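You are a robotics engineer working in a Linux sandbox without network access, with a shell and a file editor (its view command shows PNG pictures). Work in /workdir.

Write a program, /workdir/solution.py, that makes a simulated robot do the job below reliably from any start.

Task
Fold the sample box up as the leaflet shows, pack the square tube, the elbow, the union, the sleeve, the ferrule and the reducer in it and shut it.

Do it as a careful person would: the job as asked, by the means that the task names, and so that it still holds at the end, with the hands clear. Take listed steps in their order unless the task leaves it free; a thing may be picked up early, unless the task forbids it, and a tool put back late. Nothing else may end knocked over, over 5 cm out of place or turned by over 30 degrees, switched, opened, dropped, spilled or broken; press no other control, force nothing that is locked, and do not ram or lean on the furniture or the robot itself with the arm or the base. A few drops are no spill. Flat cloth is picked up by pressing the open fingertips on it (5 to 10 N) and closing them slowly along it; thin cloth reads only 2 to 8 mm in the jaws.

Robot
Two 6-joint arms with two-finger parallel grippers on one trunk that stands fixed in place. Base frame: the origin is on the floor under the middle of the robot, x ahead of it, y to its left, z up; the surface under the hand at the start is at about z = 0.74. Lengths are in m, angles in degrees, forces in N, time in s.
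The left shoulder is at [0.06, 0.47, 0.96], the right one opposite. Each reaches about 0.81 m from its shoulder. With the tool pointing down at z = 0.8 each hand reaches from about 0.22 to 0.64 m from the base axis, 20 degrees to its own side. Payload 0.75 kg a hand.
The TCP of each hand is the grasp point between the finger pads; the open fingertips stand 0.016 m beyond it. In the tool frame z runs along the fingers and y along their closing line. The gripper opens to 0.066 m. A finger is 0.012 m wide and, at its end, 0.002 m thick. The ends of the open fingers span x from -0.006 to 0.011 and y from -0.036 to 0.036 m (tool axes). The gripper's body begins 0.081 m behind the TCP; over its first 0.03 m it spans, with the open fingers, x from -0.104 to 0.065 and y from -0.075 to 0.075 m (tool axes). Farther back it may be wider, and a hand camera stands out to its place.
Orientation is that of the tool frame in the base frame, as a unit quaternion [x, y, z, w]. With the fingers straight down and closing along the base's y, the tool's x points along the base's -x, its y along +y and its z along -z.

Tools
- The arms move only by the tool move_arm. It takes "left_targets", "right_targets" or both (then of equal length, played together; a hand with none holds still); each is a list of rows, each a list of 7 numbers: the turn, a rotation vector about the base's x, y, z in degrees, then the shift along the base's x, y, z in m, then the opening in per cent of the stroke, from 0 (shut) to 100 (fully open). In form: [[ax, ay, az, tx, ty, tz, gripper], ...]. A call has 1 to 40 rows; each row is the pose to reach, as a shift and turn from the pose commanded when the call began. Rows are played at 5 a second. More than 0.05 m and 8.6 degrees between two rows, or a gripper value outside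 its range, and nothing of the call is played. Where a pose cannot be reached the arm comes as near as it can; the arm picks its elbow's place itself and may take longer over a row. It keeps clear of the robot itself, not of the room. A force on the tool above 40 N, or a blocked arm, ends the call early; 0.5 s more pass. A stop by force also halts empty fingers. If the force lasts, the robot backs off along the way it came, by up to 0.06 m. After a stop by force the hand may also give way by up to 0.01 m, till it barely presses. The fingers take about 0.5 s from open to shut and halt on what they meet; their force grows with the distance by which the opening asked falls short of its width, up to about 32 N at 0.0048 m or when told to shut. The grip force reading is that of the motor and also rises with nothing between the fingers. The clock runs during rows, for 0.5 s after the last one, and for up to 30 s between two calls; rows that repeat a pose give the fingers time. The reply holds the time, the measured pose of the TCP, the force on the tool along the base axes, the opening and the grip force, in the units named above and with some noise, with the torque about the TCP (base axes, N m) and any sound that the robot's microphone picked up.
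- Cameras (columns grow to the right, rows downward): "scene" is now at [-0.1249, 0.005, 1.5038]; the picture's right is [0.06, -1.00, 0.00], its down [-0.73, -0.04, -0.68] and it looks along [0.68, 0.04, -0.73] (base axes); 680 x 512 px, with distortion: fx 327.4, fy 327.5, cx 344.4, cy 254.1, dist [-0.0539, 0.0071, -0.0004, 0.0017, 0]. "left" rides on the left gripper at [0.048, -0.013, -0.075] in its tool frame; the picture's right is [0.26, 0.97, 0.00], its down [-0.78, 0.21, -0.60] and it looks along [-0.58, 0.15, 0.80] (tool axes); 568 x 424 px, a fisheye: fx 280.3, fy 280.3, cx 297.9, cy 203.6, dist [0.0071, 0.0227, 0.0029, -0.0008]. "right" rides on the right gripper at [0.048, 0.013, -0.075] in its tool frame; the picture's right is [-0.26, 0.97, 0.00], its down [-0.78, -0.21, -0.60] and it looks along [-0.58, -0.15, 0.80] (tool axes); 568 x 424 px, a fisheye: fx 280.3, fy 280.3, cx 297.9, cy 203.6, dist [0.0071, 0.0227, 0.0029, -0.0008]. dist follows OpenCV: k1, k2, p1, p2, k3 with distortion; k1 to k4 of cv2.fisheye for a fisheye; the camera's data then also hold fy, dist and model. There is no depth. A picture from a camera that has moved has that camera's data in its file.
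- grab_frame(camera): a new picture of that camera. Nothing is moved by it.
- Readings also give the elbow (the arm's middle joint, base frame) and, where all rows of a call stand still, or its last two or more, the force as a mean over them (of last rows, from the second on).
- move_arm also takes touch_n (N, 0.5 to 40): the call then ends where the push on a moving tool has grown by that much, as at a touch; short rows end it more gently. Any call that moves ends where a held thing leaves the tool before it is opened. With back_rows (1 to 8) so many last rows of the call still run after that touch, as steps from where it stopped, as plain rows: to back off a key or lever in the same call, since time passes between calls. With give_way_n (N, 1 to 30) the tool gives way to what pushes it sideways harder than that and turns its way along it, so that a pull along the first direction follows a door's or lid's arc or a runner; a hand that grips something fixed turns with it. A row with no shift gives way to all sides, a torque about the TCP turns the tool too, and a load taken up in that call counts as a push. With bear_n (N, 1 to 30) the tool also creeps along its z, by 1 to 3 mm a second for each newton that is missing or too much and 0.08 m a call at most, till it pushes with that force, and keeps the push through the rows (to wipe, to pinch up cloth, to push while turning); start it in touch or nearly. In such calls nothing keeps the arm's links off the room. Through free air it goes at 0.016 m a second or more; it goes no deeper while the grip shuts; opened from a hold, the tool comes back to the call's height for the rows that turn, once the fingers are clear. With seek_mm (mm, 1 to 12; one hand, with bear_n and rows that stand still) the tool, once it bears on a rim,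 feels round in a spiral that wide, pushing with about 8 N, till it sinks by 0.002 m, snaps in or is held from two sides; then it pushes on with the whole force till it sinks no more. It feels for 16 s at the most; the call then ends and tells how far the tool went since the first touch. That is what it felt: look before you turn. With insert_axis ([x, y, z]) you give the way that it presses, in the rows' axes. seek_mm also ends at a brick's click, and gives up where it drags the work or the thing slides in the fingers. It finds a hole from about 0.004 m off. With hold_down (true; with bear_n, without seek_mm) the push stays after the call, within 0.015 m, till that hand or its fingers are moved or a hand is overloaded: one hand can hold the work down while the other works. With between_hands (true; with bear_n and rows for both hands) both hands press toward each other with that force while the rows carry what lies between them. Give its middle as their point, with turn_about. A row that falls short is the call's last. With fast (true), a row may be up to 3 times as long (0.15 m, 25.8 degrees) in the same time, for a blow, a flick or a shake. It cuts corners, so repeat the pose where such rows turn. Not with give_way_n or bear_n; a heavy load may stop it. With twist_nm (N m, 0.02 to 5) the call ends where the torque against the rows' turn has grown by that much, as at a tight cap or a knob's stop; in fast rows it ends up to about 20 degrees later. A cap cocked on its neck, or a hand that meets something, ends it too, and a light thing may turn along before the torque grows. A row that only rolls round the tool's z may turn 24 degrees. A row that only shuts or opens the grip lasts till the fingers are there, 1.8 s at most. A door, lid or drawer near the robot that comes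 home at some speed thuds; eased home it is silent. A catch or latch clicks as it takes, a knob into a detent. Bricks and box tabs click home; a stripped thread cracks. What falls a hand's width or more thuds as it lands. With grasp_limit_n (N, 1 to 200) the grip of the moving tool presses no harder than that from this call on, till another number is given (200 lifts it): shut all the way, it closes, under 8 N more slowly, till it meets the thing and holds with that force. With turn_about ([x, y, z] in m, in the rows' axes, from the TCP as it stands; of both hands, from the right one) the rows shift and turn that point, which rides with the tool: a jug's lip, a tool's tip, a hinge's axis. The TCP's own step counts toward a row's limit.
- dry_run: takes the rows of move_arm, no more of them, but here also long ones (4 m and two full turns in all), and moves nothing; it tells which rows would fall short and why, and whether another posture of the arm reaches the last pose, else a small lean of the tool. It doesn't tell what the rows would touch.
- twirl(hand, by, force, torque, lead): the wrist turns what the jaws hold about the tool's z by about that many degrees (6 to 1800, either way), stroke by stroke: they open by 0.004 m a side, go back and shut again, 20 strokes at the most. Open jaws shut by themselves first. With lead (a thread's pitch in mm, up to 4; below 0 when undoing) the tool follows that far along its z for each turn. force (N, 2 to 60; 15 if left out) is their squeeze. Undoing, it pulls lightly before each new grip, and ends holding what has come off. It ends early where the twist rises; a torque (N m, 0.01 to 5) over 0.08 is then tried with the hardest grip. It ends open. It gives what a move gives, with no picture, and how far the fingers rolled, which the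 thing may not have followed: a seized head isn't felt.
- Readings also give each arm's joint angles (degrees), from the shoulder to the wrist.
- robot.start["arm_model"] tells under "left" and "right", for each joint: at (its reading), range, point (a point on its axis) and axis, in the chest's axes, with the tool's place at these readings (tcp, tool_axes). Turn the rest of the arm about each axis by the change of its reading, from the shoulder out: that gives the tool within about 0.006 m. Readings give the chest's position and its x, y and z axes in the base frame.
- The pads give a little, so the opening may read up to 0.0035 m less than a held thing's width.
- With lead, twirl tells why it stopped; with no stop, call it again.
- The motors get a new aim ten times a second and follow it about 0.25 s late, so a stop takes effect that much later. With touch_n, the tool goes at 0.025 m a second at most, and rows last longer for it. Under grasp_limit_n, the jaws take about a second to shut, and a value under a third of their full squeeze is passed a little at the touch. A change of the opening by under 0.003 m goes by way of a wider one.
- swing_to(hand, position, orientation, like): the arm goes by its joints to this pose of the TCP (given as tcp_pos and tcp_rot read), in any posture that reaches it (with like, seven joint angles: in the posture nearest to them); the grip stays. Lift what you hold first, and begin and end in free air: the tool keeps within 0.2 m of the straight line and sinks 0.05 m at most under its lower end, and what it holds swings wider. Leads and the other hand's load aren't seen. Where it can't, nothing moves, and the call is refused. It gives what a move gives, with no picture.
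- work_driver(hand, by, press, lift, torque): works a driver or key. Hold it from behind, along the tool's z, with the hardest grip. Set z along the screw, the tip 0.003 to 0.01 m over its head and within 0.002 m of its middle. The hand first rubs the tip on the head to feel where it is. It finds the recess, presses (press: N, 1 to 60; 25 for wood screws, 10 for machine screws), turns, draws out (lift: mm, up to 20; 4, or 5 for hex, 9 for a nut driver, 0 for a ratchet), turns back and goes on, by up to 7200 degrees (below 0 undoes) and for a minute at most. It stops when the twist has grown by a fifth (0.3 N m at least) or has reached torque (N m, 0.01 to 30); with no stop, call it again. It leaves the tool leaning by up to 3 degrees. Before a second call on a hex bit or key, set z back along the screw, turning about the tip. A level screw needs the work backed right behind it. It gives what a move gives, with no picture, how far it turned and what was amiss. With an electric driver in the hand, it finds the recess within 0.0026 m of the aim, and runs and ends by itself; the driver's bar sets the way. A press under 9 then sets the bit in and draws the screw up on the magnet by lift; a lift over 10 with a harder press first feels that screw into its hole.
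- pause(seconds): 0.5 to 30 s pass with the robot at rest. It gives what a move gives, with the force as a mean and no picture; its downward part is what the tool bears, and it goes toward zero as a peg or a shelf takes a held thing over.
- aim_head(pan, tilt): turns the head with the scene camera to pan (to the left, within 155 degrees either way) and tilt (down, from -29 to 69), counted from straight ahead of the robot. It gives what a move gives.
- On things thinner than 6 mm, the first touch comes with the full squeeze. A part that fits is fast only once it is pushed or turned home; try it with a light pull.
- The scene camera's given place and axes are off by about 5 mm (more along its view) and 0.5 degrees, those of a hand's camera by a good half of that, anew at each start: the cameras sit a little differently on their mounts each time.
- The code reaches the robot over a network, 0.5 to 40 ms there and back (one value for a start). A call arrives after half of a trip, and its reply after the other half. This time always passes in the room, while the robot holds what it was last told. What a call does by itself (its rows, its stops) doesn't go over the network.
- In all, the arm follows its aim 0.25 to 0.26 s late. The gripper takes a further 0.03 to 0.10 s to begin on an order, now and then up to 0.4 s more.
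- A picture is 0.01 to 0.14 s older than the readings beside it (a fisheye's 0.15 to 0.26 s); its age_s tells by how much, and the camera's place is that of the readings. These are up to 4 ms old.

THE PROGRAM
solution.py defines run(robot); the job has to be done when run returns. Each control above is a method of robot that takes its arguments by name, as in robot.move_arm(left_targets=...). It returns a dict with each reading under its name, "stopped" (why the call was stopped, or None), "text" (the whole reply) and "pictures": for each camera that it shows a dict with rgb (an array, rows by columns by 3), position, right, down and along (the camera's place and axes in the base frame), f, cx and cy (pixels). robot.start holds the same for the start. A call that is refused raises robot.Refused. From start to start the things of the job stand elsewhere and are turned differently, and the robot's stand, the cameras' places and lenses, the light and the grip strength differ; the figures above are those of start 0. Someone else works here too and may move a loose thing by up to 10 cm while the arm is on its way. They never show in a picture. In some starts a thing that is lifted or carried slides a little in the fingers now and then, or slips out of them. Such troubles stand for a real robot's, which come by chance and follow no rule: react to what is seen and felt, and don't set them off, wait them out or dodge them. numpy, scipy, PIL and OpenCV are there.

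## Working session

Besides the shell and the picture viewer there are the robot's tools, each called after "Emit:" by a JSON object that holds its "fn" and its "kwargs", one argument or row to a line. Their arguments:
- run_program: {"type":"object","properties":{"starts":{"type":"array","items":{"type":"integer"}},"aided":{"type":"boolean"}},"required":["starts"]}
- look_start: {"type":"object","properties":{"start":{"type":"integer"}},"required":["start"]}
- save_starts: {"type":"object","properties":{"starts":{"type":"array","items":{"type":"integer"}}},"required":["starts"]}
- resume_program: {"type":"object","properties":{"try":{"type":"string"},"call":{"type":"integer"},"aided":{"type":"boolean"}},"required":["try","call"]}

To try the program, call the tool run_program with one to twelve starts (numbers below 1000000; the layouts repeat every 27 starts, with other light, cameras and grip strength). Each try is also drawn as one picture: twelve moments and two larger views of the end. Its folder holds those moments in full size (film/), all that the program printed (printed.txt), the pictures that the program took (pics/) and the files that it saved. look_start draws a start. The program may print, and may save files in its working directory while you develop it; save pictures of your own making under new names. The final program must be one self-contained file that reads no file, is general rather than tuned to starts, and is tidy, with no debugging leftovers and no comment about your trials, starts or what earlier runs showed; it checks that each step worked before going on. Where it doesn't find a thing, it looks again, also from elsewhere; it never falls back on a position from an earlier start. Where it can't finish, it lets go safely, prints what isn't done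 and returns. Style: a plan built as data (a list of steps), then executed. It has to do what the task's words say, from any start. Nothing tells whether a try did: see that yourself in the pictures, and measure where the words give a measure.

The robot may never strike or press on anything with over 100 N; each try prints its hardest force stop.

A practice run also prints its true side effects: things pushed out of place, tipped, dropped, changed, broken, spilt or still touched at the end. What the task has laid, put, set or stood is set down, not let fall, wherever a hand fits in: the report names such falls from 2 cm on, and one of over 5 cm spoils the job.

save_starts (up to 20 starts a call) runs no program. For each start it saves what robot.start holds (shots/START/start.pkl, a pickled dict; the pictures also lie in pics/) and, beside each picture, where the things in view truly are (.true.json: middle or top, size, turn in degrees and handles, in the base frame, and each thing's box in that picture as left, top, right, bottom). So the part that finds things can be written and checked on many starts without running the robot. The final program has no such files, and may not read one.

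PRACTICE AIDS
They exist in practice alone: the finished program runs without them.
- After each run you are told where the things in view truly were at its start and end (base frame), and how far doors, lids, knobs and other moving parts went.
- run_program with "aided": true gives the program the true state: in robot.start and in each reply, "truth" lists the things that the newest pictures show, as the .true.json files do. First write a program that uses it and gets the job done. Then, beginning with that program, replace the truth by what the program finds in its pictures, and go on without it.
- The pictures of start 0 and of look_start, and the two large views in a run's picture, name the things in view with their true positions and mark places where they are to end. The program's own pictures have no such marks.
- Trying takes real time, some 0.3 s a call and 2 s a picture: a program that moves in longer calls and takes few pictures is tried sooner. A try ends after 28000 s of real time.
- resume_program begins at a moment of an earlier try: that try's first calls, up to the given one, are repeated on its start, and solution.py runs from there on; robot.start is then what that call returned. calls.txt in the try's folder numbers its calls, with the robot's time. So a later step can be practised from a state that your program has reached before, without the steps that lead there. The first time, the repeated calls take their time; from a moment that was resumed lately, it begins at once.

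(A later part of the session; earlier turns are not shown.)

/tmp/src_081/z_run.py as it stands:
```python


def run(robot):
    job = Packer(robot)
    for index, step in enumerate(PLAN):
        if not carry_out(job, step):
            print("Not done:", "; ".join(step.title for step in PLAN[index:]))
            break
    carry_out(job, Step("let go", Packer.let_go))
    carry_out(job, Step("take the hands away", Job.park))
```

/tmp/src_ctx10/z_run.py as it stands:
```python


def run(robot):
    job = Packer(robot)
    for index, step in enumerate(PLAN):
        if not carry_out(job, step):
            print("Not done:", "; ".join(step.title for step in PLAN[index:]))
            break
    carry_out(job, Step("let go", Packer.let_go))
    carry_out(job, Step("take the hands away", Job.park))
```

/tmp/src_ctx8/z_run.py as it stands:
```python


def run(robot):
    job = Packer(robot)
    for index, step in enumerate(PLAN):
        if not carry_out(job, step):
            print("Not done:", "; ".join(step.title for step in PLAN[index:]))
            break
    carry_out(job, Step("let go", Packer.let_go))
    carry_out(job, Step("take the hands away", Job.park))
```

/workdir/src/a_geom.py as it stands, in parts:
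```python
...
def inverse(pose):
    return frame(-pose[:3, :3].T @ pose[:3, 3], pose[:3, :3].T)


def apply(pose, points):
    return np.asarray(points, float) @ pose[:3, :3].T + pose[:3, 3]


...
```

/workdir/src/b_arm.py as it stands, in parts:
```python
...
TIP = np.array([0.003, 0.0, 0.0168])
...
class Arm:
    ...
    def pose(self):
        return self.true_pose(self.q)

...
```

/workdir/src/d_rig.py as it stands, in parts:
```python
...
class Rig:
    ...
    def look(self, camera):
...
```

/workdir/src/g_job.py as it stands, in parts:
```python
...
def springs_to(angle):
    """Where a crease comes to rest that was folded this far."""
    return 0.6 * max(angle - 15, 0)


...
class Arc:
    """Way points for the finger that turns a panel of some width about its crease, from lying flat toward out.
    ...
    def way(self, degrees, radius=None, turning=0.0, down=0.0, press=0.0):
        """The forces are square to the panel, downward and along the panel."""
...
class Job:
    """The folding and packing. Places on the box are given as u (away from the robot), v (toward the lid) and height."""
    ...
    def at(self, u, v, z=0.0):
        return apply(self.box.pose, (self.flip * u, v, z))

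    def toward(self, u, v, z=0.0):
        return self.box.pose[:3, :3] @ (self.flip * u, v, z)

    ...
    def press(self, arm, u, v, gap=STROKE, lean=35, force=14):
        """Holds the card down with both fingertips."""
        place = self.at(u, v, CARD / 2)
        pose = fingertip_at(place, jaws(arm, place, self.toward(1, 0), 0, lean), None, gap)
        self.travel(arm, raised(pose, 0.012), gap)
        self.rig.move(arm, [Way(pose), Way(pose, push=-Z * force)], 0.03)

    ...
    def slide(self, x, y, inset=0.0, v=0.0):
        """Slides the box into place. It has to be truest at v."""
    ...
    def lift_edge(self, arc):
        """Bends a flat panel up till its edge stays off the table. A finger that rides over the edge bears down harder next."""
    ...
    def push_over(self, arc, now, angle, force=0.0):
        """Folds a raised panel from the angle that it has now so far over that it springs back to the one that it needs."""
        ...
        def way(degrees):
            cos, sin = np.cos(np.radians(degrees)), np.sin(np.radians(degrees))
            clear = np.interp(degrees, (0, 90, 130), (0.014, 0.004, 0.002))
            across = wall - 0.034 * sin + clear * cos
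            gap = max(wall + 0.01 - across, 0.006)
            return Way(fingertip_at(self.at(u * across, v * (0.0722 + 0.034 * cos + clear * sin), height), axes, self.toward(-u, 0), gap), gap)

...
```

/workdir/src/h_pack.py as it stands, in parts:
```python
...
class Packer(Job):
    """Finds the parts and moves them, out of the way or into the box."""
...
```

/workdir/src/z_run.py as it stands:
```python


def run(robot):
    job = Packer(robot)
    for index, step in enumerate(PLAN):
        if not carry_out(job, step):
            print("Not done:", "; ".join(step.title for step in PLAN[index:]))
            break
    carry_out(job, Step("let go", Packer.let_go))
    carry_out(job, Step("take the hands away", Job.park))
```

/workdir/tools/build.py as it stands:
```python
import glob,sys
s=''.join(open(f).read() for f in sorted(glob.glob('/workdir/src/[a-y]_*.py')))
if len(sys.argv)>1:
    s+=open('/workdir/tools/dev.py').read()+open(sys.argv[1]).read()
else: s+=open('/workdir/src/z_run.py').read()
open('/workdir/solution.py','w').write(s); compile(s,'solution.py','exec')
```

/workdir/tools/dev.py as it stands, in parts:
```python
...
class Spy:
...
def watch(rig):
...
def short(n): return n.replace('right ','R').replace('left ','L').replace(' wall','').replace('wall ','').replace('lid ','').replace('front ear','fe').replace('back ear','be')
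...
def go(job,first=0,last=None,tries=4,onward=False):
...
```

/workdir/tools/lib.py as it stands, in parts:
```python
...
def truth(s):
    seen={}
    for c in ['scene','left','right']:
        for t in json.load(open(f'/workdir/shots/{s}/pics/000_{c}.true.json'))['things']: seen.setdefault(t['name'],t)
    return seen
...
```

Emit:
{"fn": "resume_program", "kwargs": {
  "try": "079_start12",
  "call": 170,
  "aided": true
}}

```text
start 12: the program ran to its end; ended at 464 s after 149 calls; force stops 0; side effects: none; picture: runs/090_start12/film.png
truly, at the start (base frame, m): sample box middle [0.409, 0.037, 0.741], turned -180.0 degrees; square tube middle [0.642, 0.426, 0.75], turned 44.0 degrees; sample box inside top [0.409, 0.036, 0.742], turned -180.0 degrees; elbow middle [0.422, 0.386, 0.752], turned -74.0 degrees; union middle [0.674, 0.343, 0.755], turned -92.0 degrees; sleeve middle [0.631, -0.371, 0.75], turned 3.0 degrees; ferrule middle [0.408, -0.326, 0.751], turned -142.0 degrees; reducer middle [0.309, -0.344, 0.755], turned -159.0 degrees; sample box inner wall middle [0.408, 0.198, 0.741], turned to -0.0 degrees (shut 90.0, open 0.0); sample box wall top middle [0.408, 0.169, 0.741], turned to -0.0 degrees (shut 90.0, open 0.0); sample box front wall middle [0.408, 0.139, 0.741], turned to -0.0 degrees (shut 90.0, open 0.0); sample box right lid wing middle [0.292, -0.167, 0.741], turned to 0.0 degrees (shut 90.0, open 0.0); sample box right front ear middle [0.281, 0.138, 0.741], turned to -0.0 degrees (shut 90.0, open 0.0); sample box right back ear middle [0.282, -0.064, 0.741], turned to 0.0 degrees (shut 90.0, open 0.0); sample box lid middle [0.41, -0.162, 0.741], turned to 0.0 degrees (shut 90.0, open 0.0);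 sample box back wall middle [0.41, -0.064, 0.741], turned to -0.0 degrees (shut 90.0, open 0.0)
truly, at the end (base frame, m): sample box middle [0.401, -0.001, 0.741], turned -180.0 degrees; square tube middle [0.642, 0.426, 0.75], turned 44.0 degrees; sample box inside top [0.401, -0.002, 0.742], turned -180.0 degrees; elbow middle [0.422, 0.386, 0.752], turned -74.0 degrees; union middle [0.674, 0.343, 0.755], turned -92.0 degrees; sleeve middle [0.631, -0.371, 0.75], turned 3.0 degrees; ferrule middle [0.447, -0.396, 0.751], turned -170.0 degrees; reducer middle [0.348, -0.415, 0.755], turned 171.0 degrees; sample box wall top middle [0.4, 0.072, 0.795], turned to 88.5 degrees (shut 90.0, open 0.0); sample box lid middle [0.402, -0.201, 0.741], turned to -0.0 degrees (shut 90.0, open 0.0); sample box right front ear middle [0.328, 0.071, 0.768], turned to 89.6 degrees (shut 90.0, open 0.0); sample box front wall middle [0.4, 0.074, 0.768], turned to 89.5 degrees (shut 90.0, open 0.0); sample box inner wall middle [0.4, 0.069, 0.769], turned to 90.7 degrees (shut 90.0, open 0.0); sample box right lid wing middle [0.284, -0.205, 0.741], turned to 0.2 degrees (shut 90.0, open 0.0); sample box right back ear middle [0.329, -0.074, 0.768], turned to 89.7 degrees (shut 90.0, open 0.0); sample box back wall middle [0.402, -0.103, 0.741], turned to 0.0 degrees (shut 90.0, open 0.0)
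truly, parts that move: sample box inner wall turns from 90 (shut) to 0 (open) degrees: -0 at the start, -0 to 108.9 on the way, 90.7 at the end; sample box wall top turns from 90 (shut) to 0 (open) degrees: -0 at the start, -0 to 158.5 on the way, 88.5 at the end; sample box front wall turns from 90 (shut) to 0 (open) degrees: -0 at the start, -0.1 to 90.6 on the way, 89.5 at the end; sample box right lid wing turns from 90 (shut) to 0 (open) degrees: 0 at the start, 0 to 0.2 on the way, 0.2 at the end; sample box right front ear turns from 90 (shut) to 0 (open) degrees: -0 at the start, -0 to 96.8 on the way, 89.6 at the end; sample box right back ear turns from 90 (shut) to 0 (open) degrees: 0 at the start, 0 to 90.2 on the way, 89.7 at the end; sample box lid turns from 90 (shut) to 0 (open) degrees: 0 at the start, -0.3 to 0.1 on the way, -0 at the end; sample box back wall turns from 90 (shut) to 0 (open) degrees: -0 at the start, -0.1 to 1.1 on the way, 0 at the end
DONE t 405.7
DONE t 463.3
```

```bash
cd /workdir; d=$(ls -d runs/*_start12 | tail -1); echo $d; cut -c1-170 $d/moves.txt | tail -n +3; cut -c1-200 $d/log.txt
```

```text
runs/090_start12
224 roll_f z1 t0 front 8 top 85 inner 1 Lfe 90 Rfe 91 Rside 83 |F [-12, -129, 30] d[0, 0, 0] g40/40 F[2, -1, 3]
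228 roll_f z1 t0 front 8 top 76 inner 5 Lfe 90 Rfe 91 Rside 83 |F [-9, -127, 28] d[3, 2, -2] g1/0 F[0, -3, 2]
232 roll_f z2 t1 front 29 top 62 inner 1 Lfe 90 Rfe 91 Rside 83 |F [-9, -118, 49] d[3, 3, -3] g1/0 F[11, -15, -7]
236 roll_f z1 t0 front 16 top 67 inner 1 Lfe 90 Rfe 91 Rside 83 |F [-10, -117, 23] d[2, 0, 0] g66/66 F[3, -2, 5]
240 roll_f z1 t0 front 82 top 68 inner 1 Lfe 93 Rfe 91 Lside 80 Rside 83 |F [-12, -54, 65] d[0, 0, -1] g66/66 F[-6, 9, 4]
244 roll_f z1 t0 front 83 top 68 inner 0 Lfe 93 Lside 81 Rside 84 |F [-12, -61, 58] d[0, 1, 1] g42/42 F[1, 0, 4]
248 steer z1 t0 front 86 top 82 inner 2 Lfe 104 Lside 85 Rside 86 |F [-11, -58, 51] d[1, 2, 1] g39/39 F[-9, 9, 3]
252 steer z1 t0 front 85 top 96 inner 2 Lfe 105 Lside 91 Rside 90 |F [-11, -58, 45] d[1, 1, 0] g39/38 F[-10, 9, 4]
256 steer z1 t0 front 84 top 94 inner 8 Lfe 104 Lside 92 Rside 91 |F [-11, -57, 44] d[1, 2, 5] g38/37 F[-12, 12, 8]
260 steer z1 t0 front 85 top 85 inner 20 Lfe 105 Lside 92 Rside 90 |F [-12, -56, 44] d[0, 4, 10] g37/34 F[-13, 12, 14]
264 steer z1 t0 front 88 top 60 inner 53 Lfe 105 Lside 92 Rside 88 |F [-13, -56, 42] d[-1, 5, 13] g34/30 F[-9, 8, 21]
268 steer z1 t0 front 91 top 23 inner 97 Lfe 104 Lside 92 Rside 85 |F [-13, -56, 40] d[-1, 7, 17] g28/24 F[-6, 3, 24]
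272 steer z1 t0 front 91 top 22 inner 102 Lside 92 Rside 85 |F [-13, -57, 40] d[-1, 10, 19] g25/17 F[-15, 12, 23]
276 steer z1 t0 front 91 top 21 inner 109 Lside 92 Rside 85 |F [-13, -58, 40] d[-1, 12, 20] g23/9 F[-14, 10, 22]
280 seat_t z1 t0 front 89 top 79 inner 80 Lside 89 Rside 89 |F [-12, -63, 14] d[0, 1, 0] g29/28 F[-11, 14, 3]
284 seat_t z1 t0 front 90 top 74 inner 106 Lside 89 Rside 89 |F [-14, -67, 14] d[-2, -3, 0] g6/0 F[-2, 6, 8]
288 seat_t z1 t0 front 90 top 74 inner 105 Lside 89 Rside 89 |F [-11, -67, 14] d[1, 5, 0] g8/0 F[16, -22, -8]
292 seat_t z1 t0 front 90 top 73 inner 106 Lside 89 Rside 89 |F [-12, -69, 14] d[0, 2, 0] g13/13 F[-7, 7, 2]
296 seat_t z1 t0 front 90 top 73 inner 106 Lside 89 Rside 89 |F [-12, -71, 14] d[0, 1, 0] g14/13 F[-10, 10, 2]
300 seat_t z1 t0 front 90 top 74 inner 106 Lside 89 Rside 89 |F [-12, -69, 14] d[0, 3, 0] g6/0 F[-9, 9, 1]
304 seat_t z2 t1 front 90 top 86 inner 95 Lside 89 Rside 89 |F [-12, -70, 16] d[0, 3, 2] g6/0 F[-11, 12, 1]
308 seat_t z1 t0 front 90 top 88 inner 91 Lside 89 Rside 89 |F [-12, -71, 15] d[0, 1, 1] g12/11 F[-11, 13, 2]
312 seat_t z1 t0 front 90 top 88 inner 91 Lside 89 Rside 89 |F [-13, -72, 14] d[-1, 0, 0] g40/40 F[12, -13, -5]
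316 roll_f z1 t0 front 90 top 88 inner 91 Rfe 90 |F [50, -162, 134] d[0, 0, 1] g66/66 F[8, -9, -1] |R [49, 201, 134] d[-1, -1, 1] g66/66 F[9, 7, -4]
9 199 [175 0.86 Rfe 92/91 Rbe 89/90] [188 0.88 front 14/14] [199 0.90 front 8/7 top 48/53]
10 209 [209 0.88 top 79/85]
  [305 move_arm] heard: click, click
11 319 [220 0.81 Rside 83/83 Lside 80/80 Lfe 93/90 Lbe 92/91] rocks 9 clicks 2 [319 0.89 front 90/90 top 73/88 inner 103/91]
```

```bash
cd /workdir; cat > exp/s.py <<'E'
def run(robot):
    spy=Spy(robot); job=Packer(spy); watch(job.rig)
    go(job,0,3)
    job.slide(0.367,0.1)
    far='right side' if job.flip>0 else 'left side'
    def show(tag,arm=None):
        for c in ('scene','left','right'): job.rig.look(c)
        t=spy.truth[far]; s=f"{spy.t:.0f} {tag} {t['now']:.1f}"+(' old' if t['call']<spy.n-2 else '')+f" t{spy.truth['sample box']['tilt']}"
        if arm: s+=f" tip {(apply(inverse(job.box.pose),apply(arm.pose,TIP+Y*np.sign(arm.pose[:3,1]@job.toward(1,0))*arm.gap/2))*1000).round()} d{((arm.pose-arm.goal)[:3,3]*1000).round()} F{arm.force.round()}"
        print(s)
    job.press(job.rear,-0.02,0.027,0.045,45)
    arc=Arc(job.front,job.at(0.101,-0.055),job.toward(1,0),0.0543,25)
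    job.lift_edge(arc)
    print('hinge',(apply(inverse(job.box.pose),arc.hinge)*1000).round(1))
    mv=job.rig.move; n=[0]
    def move(arm,ways,*a,**k):
        mv(arm,ways,*a,**k); show('m',arm)
    job.rig.move=move
    job.push_over(arc,0,166,13)
    robot_=job.rig.robot
    robot_.pause(seconds=30); show('30s'); robot_.pause(seconds=30); show('60s')
    job.rig.move(job.front,[arc.way(a,turning=2) for a in np.linspace(70,166,8)]+[arc.way(166,down=13)],0.035,rest=2)
    robot_.pause(seconds=8); show('held',job.front)
    job.rig.move(job.front,[arc.way(a) for a in np.linspace(166,66,6)],0.06)
    robot_.pause(seconds=30); show('30s'); robot_.pause(seconds=30); show('60s')
    del job.rig.move
E
python3 tools/build.py exp/s.py
```

```text
(no output)
```

Emit:
{"fn": "run_program", "kwargs": {
  "starts": [23,20,18],
  "aided": true
}}

```text
start 23: the program ran to its end; ended at 289 s after 119 calls; force stops 0; side effects: sample box is still touched; picture: runs/091_start23/film.png
truly, at the start (base frame, m): sample box middle [0.317, 0.1, 0.741], turned -175.0 degrees; square tube middle [0.269, 0.384, 0.75], turned -106.0 degrees; sample box inside top [0.317, 0.099, 0.742], turned -175.0 degrees; elbow middle [0.438, 0.47, 0.752], turned -101.0 degrees; union middle [0.367, 0.391, 0.755], turned -161.0 degrees; sleeve middle [0.604, -0.307, 0.75], turned -13.0 degrees; ferrule middle [0.312, -0.223, 0.753], turned 122.0 degrees; reducer middle [0.306, -0.397, 0.755], turned 19.0 degrees; sample box lid middle [0.333, -0.099, 0.741], turned to 0.0 degrees (shut 90.0, open 0.0); sample box lid flap middle [0.341, -0.192, 0.741], turned to -0.0 degrees (shut 90.0, open 0.0); sample box back wall middle [0.326, -0.001, 0.741], turned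 to -0.0 degrees (shut 90.0, open 0.0); sample box left lid wing middle [0.452, -0.093, 0.741], turned to 0.0 degrees (shut 90.0, open 0.0); sample box right lid wing middle [0.216, -0.112, 0.741], turned to 0.0 degrees (shut 90.0, open 0.0); sample box left back ear middle [0.453, 0.01, 0.741], turned to 0.0 degrees (shut 90.0, open 0.0); sample box wall top middle [0.307, 0.231, 0.741], turned to -0.0 degrees (shut 90.0, open 0.0); sample box front wall middle [0.309, 0.202, 0.741], turned to -0.0 degrees (shut 90.0, open 0.0)
truly, at the end (base frame, m): sample box middle [0.357, 0.103, 0.741], turned -172.0 degrees; square tube middle [0.269, 0.384, 0.75], turned -106.0 degrees; sample box inside top [0.357, 0.102, 0.742], turned -172.0 degrees; elbow middle [0.438, 0.47, 0.752], turned -101.0 degrees; union middle [0.367, 0.391, 0.755], turned -161.0 degrees; sleeve middle [0.581, -0.389, 0.75], turned -28.0 degrees; ferrule middle [0.422, -0.388, 0.751], turned 76.0 degrees; reducer middle [0.306, -0.397, 0.755], turned 19.0 degrees; sample box left side middle [0.453, 0.116, 0.768], turned to 97.8 degrees (shut 90.0, open 0.0); sample box left front ear middle [0.46, 0.212, 0.77], turned to -42.5 degrees (shut 90.0, open 0.0); sample box back wall middle [0.371, 0.003, 0.741], turned to 0.1 degrees (shut 90.0, open 0.0); sample box right side middle [0.23, 0.086, 0.741], turned to 0.2 degrees (shut 90.0, open 0.0); sample box front wall middle [0.343, 0.204, 0.741], turned to 0.1 degrees (shut 90.0, open 0.0); sample box right back ear middle [0.244, -0.014, 0.741], turned to 0.2 degrees (shut 90.0, open 0.0); sample box left back ear middle [0.486, 0.028, 0.77], turned to -46.4 degrees (shut 90.0, open 0.0); sample box wall top middle [0.339, 0.233, 0.741],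 turned to -0.1 degrees (shut 90.0, open 0.0)
truly, parts that move: sample box lid turns from 90 (shut) to 0 (open) degrees: 0 at the start, -0.1 to 0.1 on the way, -0.1 at the end; sample box lid flap turns from 90 (shut) to 0 (open) degrees: -0 at the start, -0.3 to 0.3 on the way, 0.3 at the end; sample box back wall turns from 90 (shut) to 0 (open) degrees: -0 at the start, -0 to 0.1 on the way, 0.1 at the end; sample box left lid wing turns from 90 (shut) to 0 (open) degrees: 0 at the start, 0 to 0.1 on the way, 0.1 at the end; sample box right lid wing turns from 90 (shut) to 0 (open) degrees: 0 at the start, 0 to 0.1 on the way, 0.1 at the end; sample box left back ear turns from 90 (shut) to 0 (open) degrees: 0 at the start, -82 to 0.1 on the way, -46.4 at the end; sample box wall top turns from 90 (shut) to 0 (open) degrees: -0 at the start, -0.1 to -0 on the way, -0.1 at the end; sample box front wall turns from 90 (shut) to 0 (open) degrees: -0 at the start, -0 to 0.4 on the way, 0.1 at the end
DONE t 78.2
hinge [-88.1 -55.   -3.1]
148 m 154.2 t0 tip [-54. -51.  18.] d[5. 1. 8.] F[ 5. -8. 20.]
151 m 82.1 t0 tip [-104.  -51.   37.] d[1. 1. 0.] F[-14.   8.   1.]
181 30s 82.0 t0
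212 60s 82.0 t0
216 m 163.6 t0 tip [-52. -50.  13.] d[ 3. -0.  3.] F[ 1. -7. 18.]
225 held 164.6 t0 tip [-52. -50.  13.] d[ 3. -0.  3.] F[ 1. -7. 18.]
228 m 97.8 t0 tip [-105.  -53.   36.] d[-1.  2.  0.] F[-14.   9.   2.]
258 30s 97.8 t0
289 60s 97.8 t0

start 20: the program ran to its end; ended at 317 s after 141 calls; force stops 0; side effects: sample box is still touched; picture: runs/091_start20/film.png
truly, at the start (base frame, m): sample box middle [0.408, 0.06, 0.741], turned 144.0 degrees; square tube middle [0.328, 0.306, 0.75], turned 176.0 degrees; sample box inside top [0.407, 0.059, 0.742], turned 144.0 degrees; elbow middle [0.383, 0.388, 0.752], turned -136.0 degrees; union middle [0.42, 0.3, 0.755], turned -167.0 degrees; sleeve middle [0.496, -0.3, 0.75], turned -47.0 degrees; ferrule middle [0.424, -0.337, 0.751], turned -164.0 degrees; reducer middle [0.382, -0.539, 0.755], turned -154.0 degrees; sample box lid middle [0.291, -0.102, 0.741], turned to -0.0 degrees (shut 90.0, open 0.0); sample box left lid wing middle [0.385, -0.174, 0.741], turned to 0.0 degrees (shut 90.0, open 0.0); sample box lid flap middle [0.236, -0.178, 0.741], turned to 0.0 degrees (shut 90.0, open 0.0); sample box right side middle [0.304, 0.135, 0.741], turned to 0.0 degrees (shut 90.0, open 0.0); sample box right front ear middle [0.363, 0.217, 0.741], turned to -0.0 degrees (shut 90.0, open 0.0); sample box back wall middle [0.348, -0.022, 0.741], turned to -0.0 degrees (shut 90.0, open 0.0); sample box left back ear middle [0.453, -0.096, 0.741], turned to 0.0 degrees (shut 90.0, open 0.0); sample box right back ear middle [0.245, 0.053, 0.741], turned to 0.0 degrees (shut 90.0, open 0.0)
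truly, at the end (base frame, m): sample box middle [0.357, 0.095, 0.741], turned -178.0 degrees; square tube middle [0.305, 0.308, 0.75], turned 179.0 degrees; sample box inside top [0.357, 0.094, 0.742], turned -178.0 degrees; elbow middle [0.383, 0.388, 0.752], turned -136.0 degrees; union middle [0.464, 0.325, 0.755], turned 179.0 degrees; sleeve middle [0.533, -0.396, 0.75], turned -62.0 degrees; ferrule middle [0.433, -0.395, 0.751], turned -179.0 degrees; reducer middle [0.382, -0.539, 0.755], turned -154.0 degrees; sample box left side middle [0.455, 0.098, 0.768], turned to 97.9 degrees (shut 90.0, open 0.0); sample box left front ear middle [0.471, 0.193, 0.77], turned to -40.2 degrees (shut 90.0, open 0.0); sample box back wall middle [0.36, -0.006, 0.741], turned to 0.2 degrees (shut 90.0, open 0.0); sample box right side middle [0.229, 0.092, 0.741], turned to 0.3 degrees (shut 90.0, open 0.0); sample box front wall middle [0.354, 0.197, 0.741], turned to 0.0 degrees (shut 90.0, open 0.0); sample box right back ear middle [0.232, -0.009, 0.741], turned to 0.1 degrees (shut 90.0, open 0.0); sample box left back ear middle [0.478, 0.007, 0.77], turned to -46.6 degrees (shut 90.0, open 0.0); sample box wall top middle [0.354, 0.226, 0.741], turned to -0.1 degrees (shut 90.0, open 0.0)
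truly, parts that move: sample box lid turns from 90 (shut) to 0 (open) degrees: -0 at the start, -0 to -0 on the way, 0 at the end; sample box left lid wing turns from 90 (shut) to 0 (open) degrees: 0 at the start, 0 to 0.2 on the way, 0.2 at the end; sample box lid flap turns from 90 (shut) to 0 (open) degrees: 0 at the start, 0 to 0.2 on the way, 0.2 at the end; sample box right side turns from 90 (shut) to 0 (open) degrees: 0 at the start, 0 to 0.3 on the way, 0.3 at the end; sample box right front ear turns from 90 (shut) to 0 (open) degrees: -0 at the start, -0 to -0 on the way, 0 at the end; sample box back wall turns from 90 (shut) to 0 (open) degrees: -0 at the start, -0 to 0.2 on the way, 0.2 at the end; sample box left back ear turns from 90 (shut) to 0 (open) degrees: 0 at the start, -82 to 0.1 on the way, -46.6 at the end; sample box right back ear turns from 90 (shut) to 0 (open) degrees: 0 at the start, 0 to 0.1 on the way, 0.1 at the end
DONE t 106.1
hinge [-88.8 -55.   -3.1]
176 m 155.8 t0 tip [-51. -49.  16.] d[ 1. -2.  6.] F[ 3. -8. 21.]
179 m 83.9 t0 tip [-102.  -51.   37.] d[-1.  1. -0.] F[-11.   8.   3.]
209 30s 83.9 t0
240 60s 83.9 t0
244 m 164.6 t0 tip [-49. -50.  11.] d[-0. -0.  1.] F[ 6. -7. 22.]
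253 held 164.6 t0 tip [-49. -50.  11.] d[-0. -0.  1.] F[ 6. -7. 22.]
256 m 98.0 t0 tip [-105.  -52.   35.] d[-1.  2. -0.] F[-14.  10.   2.]
286 30s 97.9 t0
317 60s 97.9 t0

start 18: the program ran to its end; ended at 345 s after 152 calls; force stops 0; side effects: sample box is still touched; picture: runs/091_start18/film.png
truly, at the start (base frame, m): sample box middle [0.433, -0.17, 0.741], turned 10.0 degrees; square tube middle [0.364, 0.199, 0.75], turned -130.0 degrees; sample box inside top [0.433, -0.168, 0.742], turned 10.0 degrees; elbow middle [0.533, 0.253, 0.752], turned -96.0 degrees; union middle [0.337, 0.33, 0.755], turned -42.0 degrees; sleeve middle [0.526, -0.424, 0.75], turned -54.0 degrees; ferrule middle [0.306, -0.37, 0.751], turned 66.0 degrees; reducer middle [0.61, -0.503, 0.755], turned -29.0 degrees; sample box inner wall middle [0.461, -0.327, 0.741], turned to -0.0 degrees (shut 90.0, open 0.0); sample box wall top middle [0.456, -0.299, 0.741], turned to -0.0 degrees (shut 90.0, open 0.0); sample box left front ear middle [0.325, -0.292, 0.741], turned to -0.0 degrees (shut 90.0, open 0.0); sample box front wall middle [0.451, -0.27, 0.741], turned to -0.0 degrees (shut 90.0, open 0.0); sample box lid flap middle [0.381, 0.119, 0.741], turned to -0.0 degrees (shut 90.0, open 0.0); sample box lid middle [0.398, 0.027, 0.741], turned to 0.0 degrees (shut 90.0, open 0.0); sample box left side middle [0.307, -0.192, 0.741], turned to 0.0 degrees (shut 90.0, open 0.0); sample box left lid wing middle [0.28, 0.009, 0.741], turned to 0.0 degrees (shut 90.0, open 0.0)
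truly, at the end (base frame, m): sample box middle [0.359, -0.103, 0.741], turned -8.0 degrees; square tube middle [0.423, 0.361, 0.75], turned 179.0 degrees; sample box inside top [0.359, -0.102, 0.742], turned -8.0 degrees; elbow middle [0.526, 0.407, 0.752], turned -107.0 degrees; union middle [0.326, 0.383, 0.755], turned -29.0 degrees; sleeve middle [0.526, -0.424, 0.75], turned -54.0 degrees; ferrule middle [0.305, -0.397, 0.751], turned 80.0 degrees; reducer middle [0.61, -0.503, 0.755], turned -29.0 degrees; sample box right side middle [0.455, -0.116, 0.768], turned to 98.3 degrees (shut 90.0, open 0.0); sample box right front ear middle [0.463, -0.211, 0.771], turned to -45.4 degrees (shut 90.0, open 0.0); sample box back wall middle [0.373, -0.002, 0.741], turned to 0.1 degrees (shut 90.0, open 0.0); sample box left side middle [0.232, -0.085, 0.741], turned to 0.3 degrees (shut 90.0, open 0.0); sample box left back ear middle [0.246, 0.015, 0.741], turned to 0.2 degrees (shut 90.0, open 0.0); sample box right back ear middle [0.488, -0.028, 0.77], turned to -46.6 degrees (shut 90.0, open 0.0); sample box front wall middle [0.345, -0.204, 0.741], turned to 0.0 degrees (shut 90.0, open 0.0); sample box wall top middle [0.341, -0.233, 0.741], turned to -0.1 degrees (shut 90.0, open 0.0)
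truly, parts that move: sample box inner wall turns from 90 (shut) to 0 (open) degrees: -0 at the start, -0 to 0.2 on the way, 0 at the end; sample box wall top turns from 90 (shut) to 0 (open) degrees: -0 at the start, -0.1 to -0 on the way, -0.1 at the end; sample box left front ear turns from 90 (shut) to 0 (open) degrees: -0 at the start, -0 to -0 on the way, 0 at the end; sample box front wall turns from 90 (shut) to 0 (open) degrees: -0 at the start, -0 to 0.2 on the way, 0 at the end; sample box lid flap turns from 90 (shut) to 0 (open) degrees: -0 at the start, -0 to 0.3 on the way, 0.3 at the end; sample box lid turns from 90 (shut) to 0 (open) degrees: 0 at the start, -0.2 to 0 on the way, -0.1 at the end; sample box left side turns from 90 (shut) to 0 (open) degrees: 0 at the start, 0 to 0.3 on the way, 0.3 at the end; sample box left lid wing turns from 90 (shut) to 0 (open) degrees: 0 at the start, 0 to 0.3 on the way, 0.3 at the end
DONE t 112.0
hinge [ 86.4 -55.   -1.5]
203 m 156.6 t0 tip [ 49. -49.  18.] d[2. 1. 6.] F[ 3.  9. 20.]
206 m 84.0 t0 tip [100. -51.  38.] d[-1. -0. -0.] F[-12.  -8.   2.]
237 30s 84.0 t0
268 60s 83.9 t0
272 m 164.7 t0 tip [ 46. -50.  12.] d[-0.  1.  1.] F[-4.  4. 20.]
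280 held 165.3 t0 tip [ 46. -50.  12.] d[-0.  1.  1.] F[-4.  4. 20.]
283 m 98.3 t0 tip [104. -51.  37.] d[-0. -1.  0.] F[-13.  -8.   2.]
314 30s 98.3 t0
345 60s 98.3 t0
```

```bash
cd /workdir; cat > exp/s.py <<'E'
def run(robot):
    spy=Spy(robot); job=Packer(spy); watch(job.rig)
    go(job,0,3)
    x=job.box.pose[0,3]
    V=min(((.317,(2,0)),(.408,(5,0)),(.433,(0,145)),(.386,(0,166))),key=lambda v:abs(v[0]-x))[1]
    print('variant',V)
    def show(tag):
        for c in ('scene','left','right'): job.rig.look(c)
        print(f"{spy.t:.0f} {tag}",*[f"{short(n)} {t['now']:.1f}" for n,t in spy.truth.items() if 'now' in t and t['call']>spy.n-3 and abs(t['now'])>5])
    def push_over(self,arc,now,angle,force=0.0):
        first = np.clip(now - 25, 1, 50)
        under = arc.width - 0.012 * np.tan(np.radians(arc.tilts[0]))
        ways = [arc.way(first, arc.width + 0.01)]
        ways += [arc.way(first + more, under - less, press=3 * (now < 25)) for more, less in ((0, 0), (14, 0.001), (29, 0.005))]
        ways += [arc.way(a, turning=2) for a in np.linspace(first + 46, angle, 10)]
        self.rig.move(arc.arm, ways + [arc.way(angle, down=force)], 0.035, rest=2+5*V[0])
        show('down')
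        if V[1]:
            self.rig.move(arc.arm, [arc.way(a) for a in np.linspace(angle, 80, 5)], 0.06)
            self.rig.move(arc.arm, [arc.way(a, turning=2) for a in np.linspace(90, V[1], 6)]+[arc.way(V[1], down=force*(V[1]>160))], 0.05)
            show('again')
        self.rig.move(arc.arm, [arc.way(a) for a in np.linspace(V[1] or angle, springs_to(angle) - 20, 6)], 0.06)
        show('up')
    Job.push_over=push_over
    go(job,3,5,tries=2)
    show('end')
E
python3 tools/build.py exp/s.py
```

```text
(no output)
```

Emit:
{"fn": "run_program", "kwargs": {
  "starts": [23,20,18,14],
  "aided": true
}}

```text
start 23: the program ran to its end; ended at 221 s after 137 calls; force stops 0; side effects: none; picture: runs/092_start23/film.png
truly, at the start (base frame, m): sample box middle [0.317, 0.1, 0.741], turned -175.0 degrees; square tube middle [0.269, 0.384, 0.75], turned -106.0 degrees; sample box inside top [0.317, 0.099, 0.742], turned -175.0 degrees; elbow middle [0.438, 0.47, 0.752], turned -101.0 degrees; union middle [0.367, 0.391, 0.755], turned -161.0 degrees; sleeve middle [0.604, -0.307, 0.75], turned -13.0 degrees; ferrule middle [0.312, -0.223, 0.753], turned 122.0 degrees; reducer middle [0.306, -0.397, 0.755], turned 19.0 degrees; sample box lid middle [0.333, -0.099, 0.741], turned to 0.0 degrees (shut 90.0, open 0.0); sample box lid flap middle [0.341, -0.192, 0.741], turned to -0.0 degrees (shut 90.0, open 0.0); sample box back wall middle [0.326, -0.001, 0.741], turned to -0.0 degrees (shut 90.0, open 0.0); sample box left lid wing middle [0.452, -0.093, 0.741], turned to 0.0 degrees (shut 90.0, open 0.0); sample box right lid wing middle [0.216, -0.112, 0.741], turned to 0.0 degrees (shut 90.0, open 0.0); sample box left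 back ear middle [0.453, 0.01, 0.741], turned to 0.0 degrees (shut 90.0, open 0.0); sample box wall top middle [0.307, 0.231, 0.741], turned to -0.0 degrees (shut 90.0, open 0.0); sample box front wall middle [0.309, 0.202, 0.741], turned to -0.0 degrees (shut 90.0, open 0.0)
truly, at the end (base frame, m): sample box middle [0.416, -0.012, 0.741], turned 178.0 degrees; square tube middle [0.269, 0.384, 0.75], turned -106.0 degrees; sample box inside top [0.416, -0.014, 0.742], turned 178.0 degrees; elbow middle [0.438, 0.47, 0.752], turned -101.0 degrees; union middle [0.367, 0.391, 0.755], turned -161.0 degrees; sleeve middle [0.583, -0.391, 0.75], turned -28.0 degrees; ferrule middle [0.422, -0.389, 0.751], turned 76.0 degrees; reducer middle [0.306, -0.397, 0.755], turned 19.0 degrees; sample box right front ear middle [0.303, 0.089, 0.767], turned to -29.5 degrees (shut 90.0, open 0.0); sample box lid middle [0.41, -0.212, 0.741], turned to -0.0 degrees (shut 90.0, open 0.0); sample box inner wall middle [0.421, 0.148, 0.741], turned to 0.0 degrees (shut 90.0, open 0.0); sample box wall top middle [0.42, 0.119, 0.741], turned to -0.2 degrees (shut 90.0, open 0.0); sample box right lid wing middle [0.291, -0.212, 0.741], turned to 0.1 degrees (shut 90.0, open 0.0); sample box right back ear middle [0.295, -0.104, 0.767], turned to -34.3 degrees (shut 90.0, open 0.0); sample box front wall middle [0.419, 0.089, 0.741], turned to 0.1 degrees (shut 90.0, open 0.0); sample box back wall middle [0.413, -0.114, 0.741], turned to 0.0 degrees (shut 90.0, open 0.0)
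truly, parts that move: sample box lid turns from 90 (shut) to 0 (open) degrees: 0 at the start, 0 to 0.1 on the way, -0 at the end; sample box lid flap turns from 90 (shut) to 0 (open) degrees: -0 at the start, -0.1 to 0.3 on the way, 0.2 at the end; sample box back wall turns from 90 (shut) to 0 (open) degrees: -0 at the start, -0.1 to 0.2 on the way, 0 at the end; sample box left lid wing turns from 90 (shut) to 0 (open) degrees: 0 at the start, 0 to 0.1 on the way, 0.1 at the end; sample box right lid wing turns from 90 (shut) to 0 (open) degrees: 0 at the start, 0 to 0.1 on the way, 0.1 at the end; sample box left back ear turns from 90 (shut) to 0 (open) degrees: 0 at the start, -78 to 0.1 on the way, -37.8 at the end; sample box wall top turns from 90 (shut) to 0 (open) degrees: -0 at the start, -0.2 to -0 on the way, -0.2 at the end; sample box front wall turns from 90 (shut) to 0 (open) degrees: -0 at the start, -0 to 0.9 on the way, 0.1 at the end
DONE t 76.5
variant (2, 0)
133 down Lbe -78.0 Lside 163.3 Lfe -70.4
136 up Lbe -37.8 Lside 88.2 Lfe -34.8
210 down Lbe -37.8 Rbe -67.9 Lside 86.5 Rfe -58.1 Rside 160.2
213 up Lbe -37.8 Rbe -34.3 Lside 86.5 Rfe -29.5 Rside 89.2
DONE t 219.7
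220 end Rbe -34.3 Rfe -29.5

start 20: the program ran to its end; ended at 275 s after 176 calls; force stops 0; side effects: none; picture: runs/092_start20/film.png
truly, at the start (base frame, m): sample box middle [0.408, 0.06, 0.741], turned 144.0 degrees; square tube middle [0.328, 0.306, 0.75], turned 176.0 degrees; sample box inside top [0.407, 0.059, 0.742], turned 144.0 degrees; elbow middle [0.383, 0.388, 0.752], turned -136.0 degrees; union middle [0.42, 0.3, 0.755], turned -167.0 degrees; sleeve middle [0.496, -0.3, 0.75], turned -47.0 degrees; ferrule middle [0.424, -0.337, 0.751], turned -164.0 degrees; reducer middle [0.382, -0.539, 0.755], turned -154.0 degrees; sample box lid middle [0.291, -0.102, 0.741], turned to -0.0 degrees (shut 90.0, open 0.0); sample box left lid wing middle [0.385, -0.174, 0.741], turned to 0.0 degrees (shut 90.0, open 0.0); sample box lid flap middle [0.236, -0.178, 0.741], turned to 0.0 degrees (shut 90.0, open 0.0); sample box right side middle [0.304, 0.135, 0.741], turned to 0.0 degrees (shut 90.0, open 0.0); sample box right front ear middle [0.363, 0.217, 0.741], turned to -0.0 degrees (shut 90.0, open 0.0); sample box back wall middle [0.348, -0.022, 0.741], turned to -0.0 degrees (shut 90.0, open 0.0); sample box left back ear middle [0.453, -0.096, 0.741], turned to 0.0 degrees (shut 90.0, open 0.0); sample box right back ear middle [0.245, 0.053, 0.741], turned to 0.0 degrees (shut 90.0, open 0.0)
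truly, at the end (base frame, m): sample box middle [0.417, -0.025, 0.741], turned 178.0 degrees; square tube middle [0.307, 0.306, 0.75], turned 179.0 degrees; sample box inside top [0.417, -0.026, 0.742], turned 178.0 degrees; elbow middle [0.383, 0.388, 0.752], turned -136.0 degrees; union middle [0.465, 0.325, 0.755], turned 177.0 degrees; sleeve middle [0.533, -0.396, 0.75], turned -63.0 degrees; ferrule middle [0.431, -0.395, 0.751], turned -179.0 degrees; reducer middle [0.382, -0.539, 0.755], turned -154.0 degrees; sample box right front ear middle [0.306, 0.077, 0.769], turned to -31.0 degrees (shut 90.0, open 0.0); sample box lid middle [0.409, -0.224, 0.741], turned to -0.0 degrees (shut 90.0, open 0.0); sample box inner wall middle [0.423, 0.135, 0.741], turned to 0.0 degrees (shut 90.0, open 0.0); sample box wall top middle [0.422, 0.106, 0.741], turned to -0.2 degrees (shut 90.0, open 0.0); sample box right lid wing middle [0.29, -0.223, 0.741], turned to 0.2 degrees (shut 90.0, open 0.0); sample box right back ear middle [0.296, -0.114, 0.769], turned to -38.5 degrees (shut 90.0, open 0.0); sample box front wall middle [0.421, 0.077, 0.741], turned to 0.1 degrees (shut 90.0, open 0.0); sample box back wall middle [0.413, -0.126, 0.741], turned to -0.0 degrees (shut 90.0, open 0.0)
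truly, parts that move: sample box lid turns from 90 (shut) to 0 (open) degrees: -0 at the start, -0 to 0.1 on the way, -0 at the end; sample box left lid wing turns from 90 (shut) to 0 (open) degrees: 0 at the start, 0 to 0.2 on the way, 0.2 at the end; sample box lid flap turns from 90 (shut) to 0 (open) degrees: 0 at the start, 0 to 0.3 on the way, 0.3 at the end; sample box right side turns from 90 (shut) to 0 (open) degrees: 0 at the start, 0 to 160.9 on the way, 94.1 at the end; sample box right front ear turns from 90 (shut) to 0 (open) degrees: -0 at the start, -57.7 to 0.7 on the way, -31 at the end; sample box back wall turns from 90 (shut) to 0 (open) degrees: -0 at the start, -0.1 to 0.2 on the way, -0 at the end; sample box left back ear turns from 90 (shut) to 0 (open) degrees: 0 at the start, -82 to 0.1 on the way, -44.4 at the end; sample box right back ear turns from 90 (shut) to 0 (open) degrees: 0 at the start, -70.8 to 0.1 on the way, -38.5 at the end
DONE t 104.5
variant (5, 0)
186 down Lbe -82.0 Lside 164.2 Lfe -73.9
188 up Lbe -44.5 Lside 95.2 Lfe -40.4
264 down Rbe -70.8 Rfe -57.7 Rside 160.9 Lside 93.6
267 up Lbe -44.4 Rbe -38.5 Rfe -31.0 Rside 94.1 Lside 93.6
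DONE t 273.2
273 end Rbe -38.5 Rfe -31.0

start 18: the program ran to its end; ended at 302 s after 189 calls; force stops 0; side effects: none; picture: runs/092_start18/film.png
truly, at the start (base frame, m): sample box middle [0.433, -0.17, 0.741], turned 10.0 degrees; square tube middle [0.364, 0.199, 0.75], turned -130.0 degrees; sample box inside top [0.433, -0.168, 0.742], turned 10.0 degrees; elbow middle [0.533, 0.253, 0.752], turned -96.0 degrees; union middle [0.337, 0.33, 0.755], turned -42.0 degrees; sleeve middle [0.526, -0.424, 0.75], turned -54.0 degrees; ferrule middle [0.306, -0.37, 0.751], turned 66.0 degrees; reducer middle [0.61, -0.503, 0.755], turned -29.0 degrees; sample box inner wall middle [0.461, -0.327, 0.741], turned to -0.0 degrees (shut 90.0, open 0.0); sample box wall top middle [0.456, -0.299, 0.741], turned to -0.0 degrees (shut 90.0, open 0.0); sample box left front ear middle [0.325, -0.292, 0.741], turned to -0.0 degrees (shut 90.0, open 0.0); sample box front wall middle [0.451, -0.27, 0.741], turned to -0.0 degrees (shut 90.0, open 0.0); sample box lid flap middle [0.381, 0.119, 0.741], turned to -0.0 degrees (shut 90.0, open 0.0); sample box lid middle [0.398, 0.027, 0.741], turned to 0.0 degrees (shut 90.0, open 0.0); sample box left side middle [0.307, -0.192, 0.741], turned to 0.0 degrees (shut 90.0, open 0.0); sample box left lid wing middle [0.28, 0.009, 0.741], turned to 0.0 degrees (shut 90.0, open 0.0)
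truly, at the end (base frame, m): sample box middle [0.424, 0.017, 0.741], turned 2.0 degrees; square tube middle [0.425, 0.361, 0.75], turned -1.0 degrees; sample box inside top [0.424, 0.018, 0.742], turned 2.0 degrees; elbow middle [0.528, 0.407, 0.752], turned -107.0 degrees; union middle [0.326, 0.381, 0.755], turned -30.0 degrees; sleeve middle [0.526, -0.424, 0.75], turned -54.0 degrees; ferrule middle [0.304, -0.379, 0.751], turned 66.0 degrees; reducer middle [0.61, -0.503, 0.755], turned -29.0 degrees; sample box left front ear middle [0.311, -0.086, 0.766], turned to -27.3 degrees (shut 90.0, open 0.0); sample box lid middle [0.416, 0.216, 0.741], turned to -0.0 degrees (shut 90.0, open 0.0); sample box inner wall middle [0.431, -0.143, 0.741], turned to 0.1 degrees (shut 90.0, open 0.0); sample box wall top middle [0.429, -0.114, 0.741], turned to -0.2 degrees (shut 90.0, open 0.0); sample box left lid wing middle [0.298, 0.215, 0.741], turned to 0.3 degrees (shut 90.0, open 0.0); sample box left back ear middle [0.302, 0.109, 0.766], turned to -31.0 degrees (shut 90.0, open 0.0); sample box front wall middle [0.428, -0.085, 0.741], turned to 0.1 degrees (shut 90.0, open 0.0); sample box back wall middle [0.42, 0.118, 0.741], turned to 0.0 degrees (shut 90.0, open 0.0)
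truly, parts that move: sample box inner wall turns from 90 (shut) to 0 (open) degrees: -0 at the start, -0 to 0.3 on the way, 0.1 at the end; sample box wall top turns from 90 (shut) to 0 (open) degrees: -0 at the start, -0.2 to -0 on the way, -0.2 at the end; sample box left front ear turns from 90 (shut) to 0 (open) degrees: -0 at the start, -58.1 to 0.4 on the way, -27.3 at the end; sample box front wall turns from 90 (shut) to 0 (open) degrees: -0 at the start, -0 to 0.9 on the way, 0.1 at the end; sample box lid flap turns from 90 (shut) to 0 (open) degrees: -0 at the start, -0 to 0.4 on the way, 0.4 at the end; sample box lid turns from 90 (shut) to 0 (open) degrees: 0 at the start, -0.1 to 0.2 on the way, -0 at the end; sample box left side turns from 90 (shut) to 0 (open) degrees: 0 at the start, 0 to 160 on the way, 83.9 at the end; sample box left lid wing turns from 90 (shut) to 0 (open) degrees: 0 at the start, 0 to 0.4 on the way, 0.3 at the end
DONE t 115.3
variant (0, 145)
207 down Rfe -48.6 Rside 156.9 Rbe -48.5
212 again Rfe -32.2 Rside 130.7 Rbe -33.2
214 up Rfe -32.2 Rside 84.0 Rbe -33.2
286 down Lfe -58.1 Lside 160.0 Rside 83.5 Lbe -65.9
291 again Lfe -27.3 Lside 139.3 Rside 83.5 Lbe -31.1 Rbe -30.1
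294 up Lfe -27.3 Lside 83.9 Rside 83.5 Lbe -31.1 Rbe -30.2
DONE t 300.0
300 end Lfe -27.3 Lbe -31.0

start 14: the program ran to its end; ended at 250 s after 163 calls; force stops 0; side effects: none; picture: runs/092_start14/film.png
truly, at the start (base frame, m): sample box middle [0.386, -0.025, 0.741], turned 164.0 degrees; square tube middle [0.628, 0.258, 0.75], turned 51.0 degrees; sample box inside top [0.386, -0.026, 0.742], turned 164.0 degrees; elbow middle [0.521, 0.361, 0.752], turned -139.0 degrees; union middle [0.303, 0.22, 0.755], turned -155.0 degrees; sleeve middle [0.611, -0.386, 0.75], turned 12.0 degrees; ferrule middle [0.332, -0.377, 0.751], turned 43.0 degrees; reducer middle [0.562, -0.447, 0.755], turned 15.0 degrees; sample box inner wall middle [0.432, 0.129, 0.741], turned to -0.0 degrees (shut 90.0, open 0.0); sample box wall top middle [0.423, 0.101, 0.741], turned to -0.0 degrees (shut 90.0, open 0.0); sample box front wall middle [0.415, 0.073, 0.741], turned to -0.0 degrees (shut 90.0, open 0.0); sample box right front ear middle [0.292, 0.109, 0.741], turned to -0.0 degrees (shut 90.0, open 0.0); sample box left front ear middle [0.538, 0.037, 0.741], turned to -0.0 degrees (shut 90.0, open 0.0); sample box right side middle [0.263, 0.012, 0.741], turned to -0.0 degrees (shut 90.0, open 0.0); sample box back wall middle [0.358, -0.122, 0.741], turned to -0.0 degrees (shut 90.0, open 0.0); sample box lid middle [0.33, -0.216, 0.741], turned to -0.0 degrees (shut 90.0, open 0.0)
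truly, at the end (base frame, m): sample box middle [0.421, -0.011, 0.741], turned 178.0 degrees; square tube middle [0.583, 0.439, 0.75], turned -1.0 degrees; sample box inside top [0.421, -0.012, 0.742], turned 178.0 degrees; elbow middle [0.521, 0.361, 0.752], turned -139.0 degrees; union middle [0.306, 0.358, 0.755], turned 149.0 degrees; sleeve middle [0.611, -0.386, 0.75], turned 12.0 degrees; ferrule middle [0.326, -0.402, 0.751], turned 27.0 degrees; reducer middle [0.562, -0.447, 0.755], turned 15.0 degrees; sample box lid middle [0.415, -0.21, 0.741], turned to -0.0 degrees (shut 90.0, open 0.0); sample box right front ear middle [0.308, 0.091, 0.767], turned to -29.3 degrees (shut 90.0, open 0.0); sample box inner wall middle [0.426, 0.149, 0.741], turned to -0.0 degrees (shut 90.0, open 0.0); sample box right lid wing middle [0.297, -0.21, 0.741], turned to 0.2 degrees (shut 90.0, open 0.0); sample box wall top middle [0.425, 0.12, 0.741], turned to -0.1 degrees (shut 90.0, open 0.0); sample box right back ear middle [0.301, -0.103, 0.767], turned to -34.1 degrees (shut 90.0, open 0.0); sample box front wall middle [0.424, 0.091, 0.741], turned to 0.1 degrees (shut 90.0, open 0.0); sample box back wall middle [0.418, -0.112, 0.741], turned to 0.0 degrees (shut 90.0, open 0.0)
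truly, parts that move: sample box inner wall turns from 90 (shut) to 0 (open) degrees: -0 at the start, -0 to 0.2 on the way, -0 at the end; sample box wall top turns from 90 (shut) to 0 (open) degrees: -0 at the start, -0.2 to -0 on the way, -0.1 at the end; sample box front wall turns from 90 (shut) to 0 (open) degrees: -0 at the start, -0 to 0.8 on the way, 0.1 at the end; sample box right front ear turns from 90 (shut) to 0 (open) degrees: -0 at the start, -58.6 to 0.3 on the way, -29.3 at the end; sample box left front ear turns from 90 (shut) to 0 (open) degrees: -0 at the start, -71.8 to -0 on the way, -34.4 at the end; sample box right side turns from 90 (shut) to 0 (open) degrees: -0 at the start, -0 to 160.4 on the way, 88.9 at the end; sample box back wall turns from 90 (shut) to 0 (open) degrees: -0 at the start, -0.1 to 0.2 on the way, 0 at the end; sample box lid turns from 90 (shut) to 0 (open) degrees: -0 at the start, -0 to 0.1 on the way, -0 at the end
DONE t 92.5
variant (0, 166)
156 down Lbe -46.9 Lside 156.5 Lfe -47.0
161 again Lbe -78.9 Lside 163.7 Lfe -71.8
164 up Lbe -37.4 Lside 87.2 Lfe -34.7
235 down Rbe -66.8 Lbe -37.3 Rside 160.4 Rfe -58.5 Lside 85.4
240 again Rbe -68.5 Lbe -37.3 Rside 160.4 Rfe -58.5 Lside 85.3
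243 up Rbe -34.1 Lbe -37.3 Rside 88.9 Rfe -29.3 Lside 85.3
DONE t 249.0
249 end Rbe -34.1 Rfe -29.3
```

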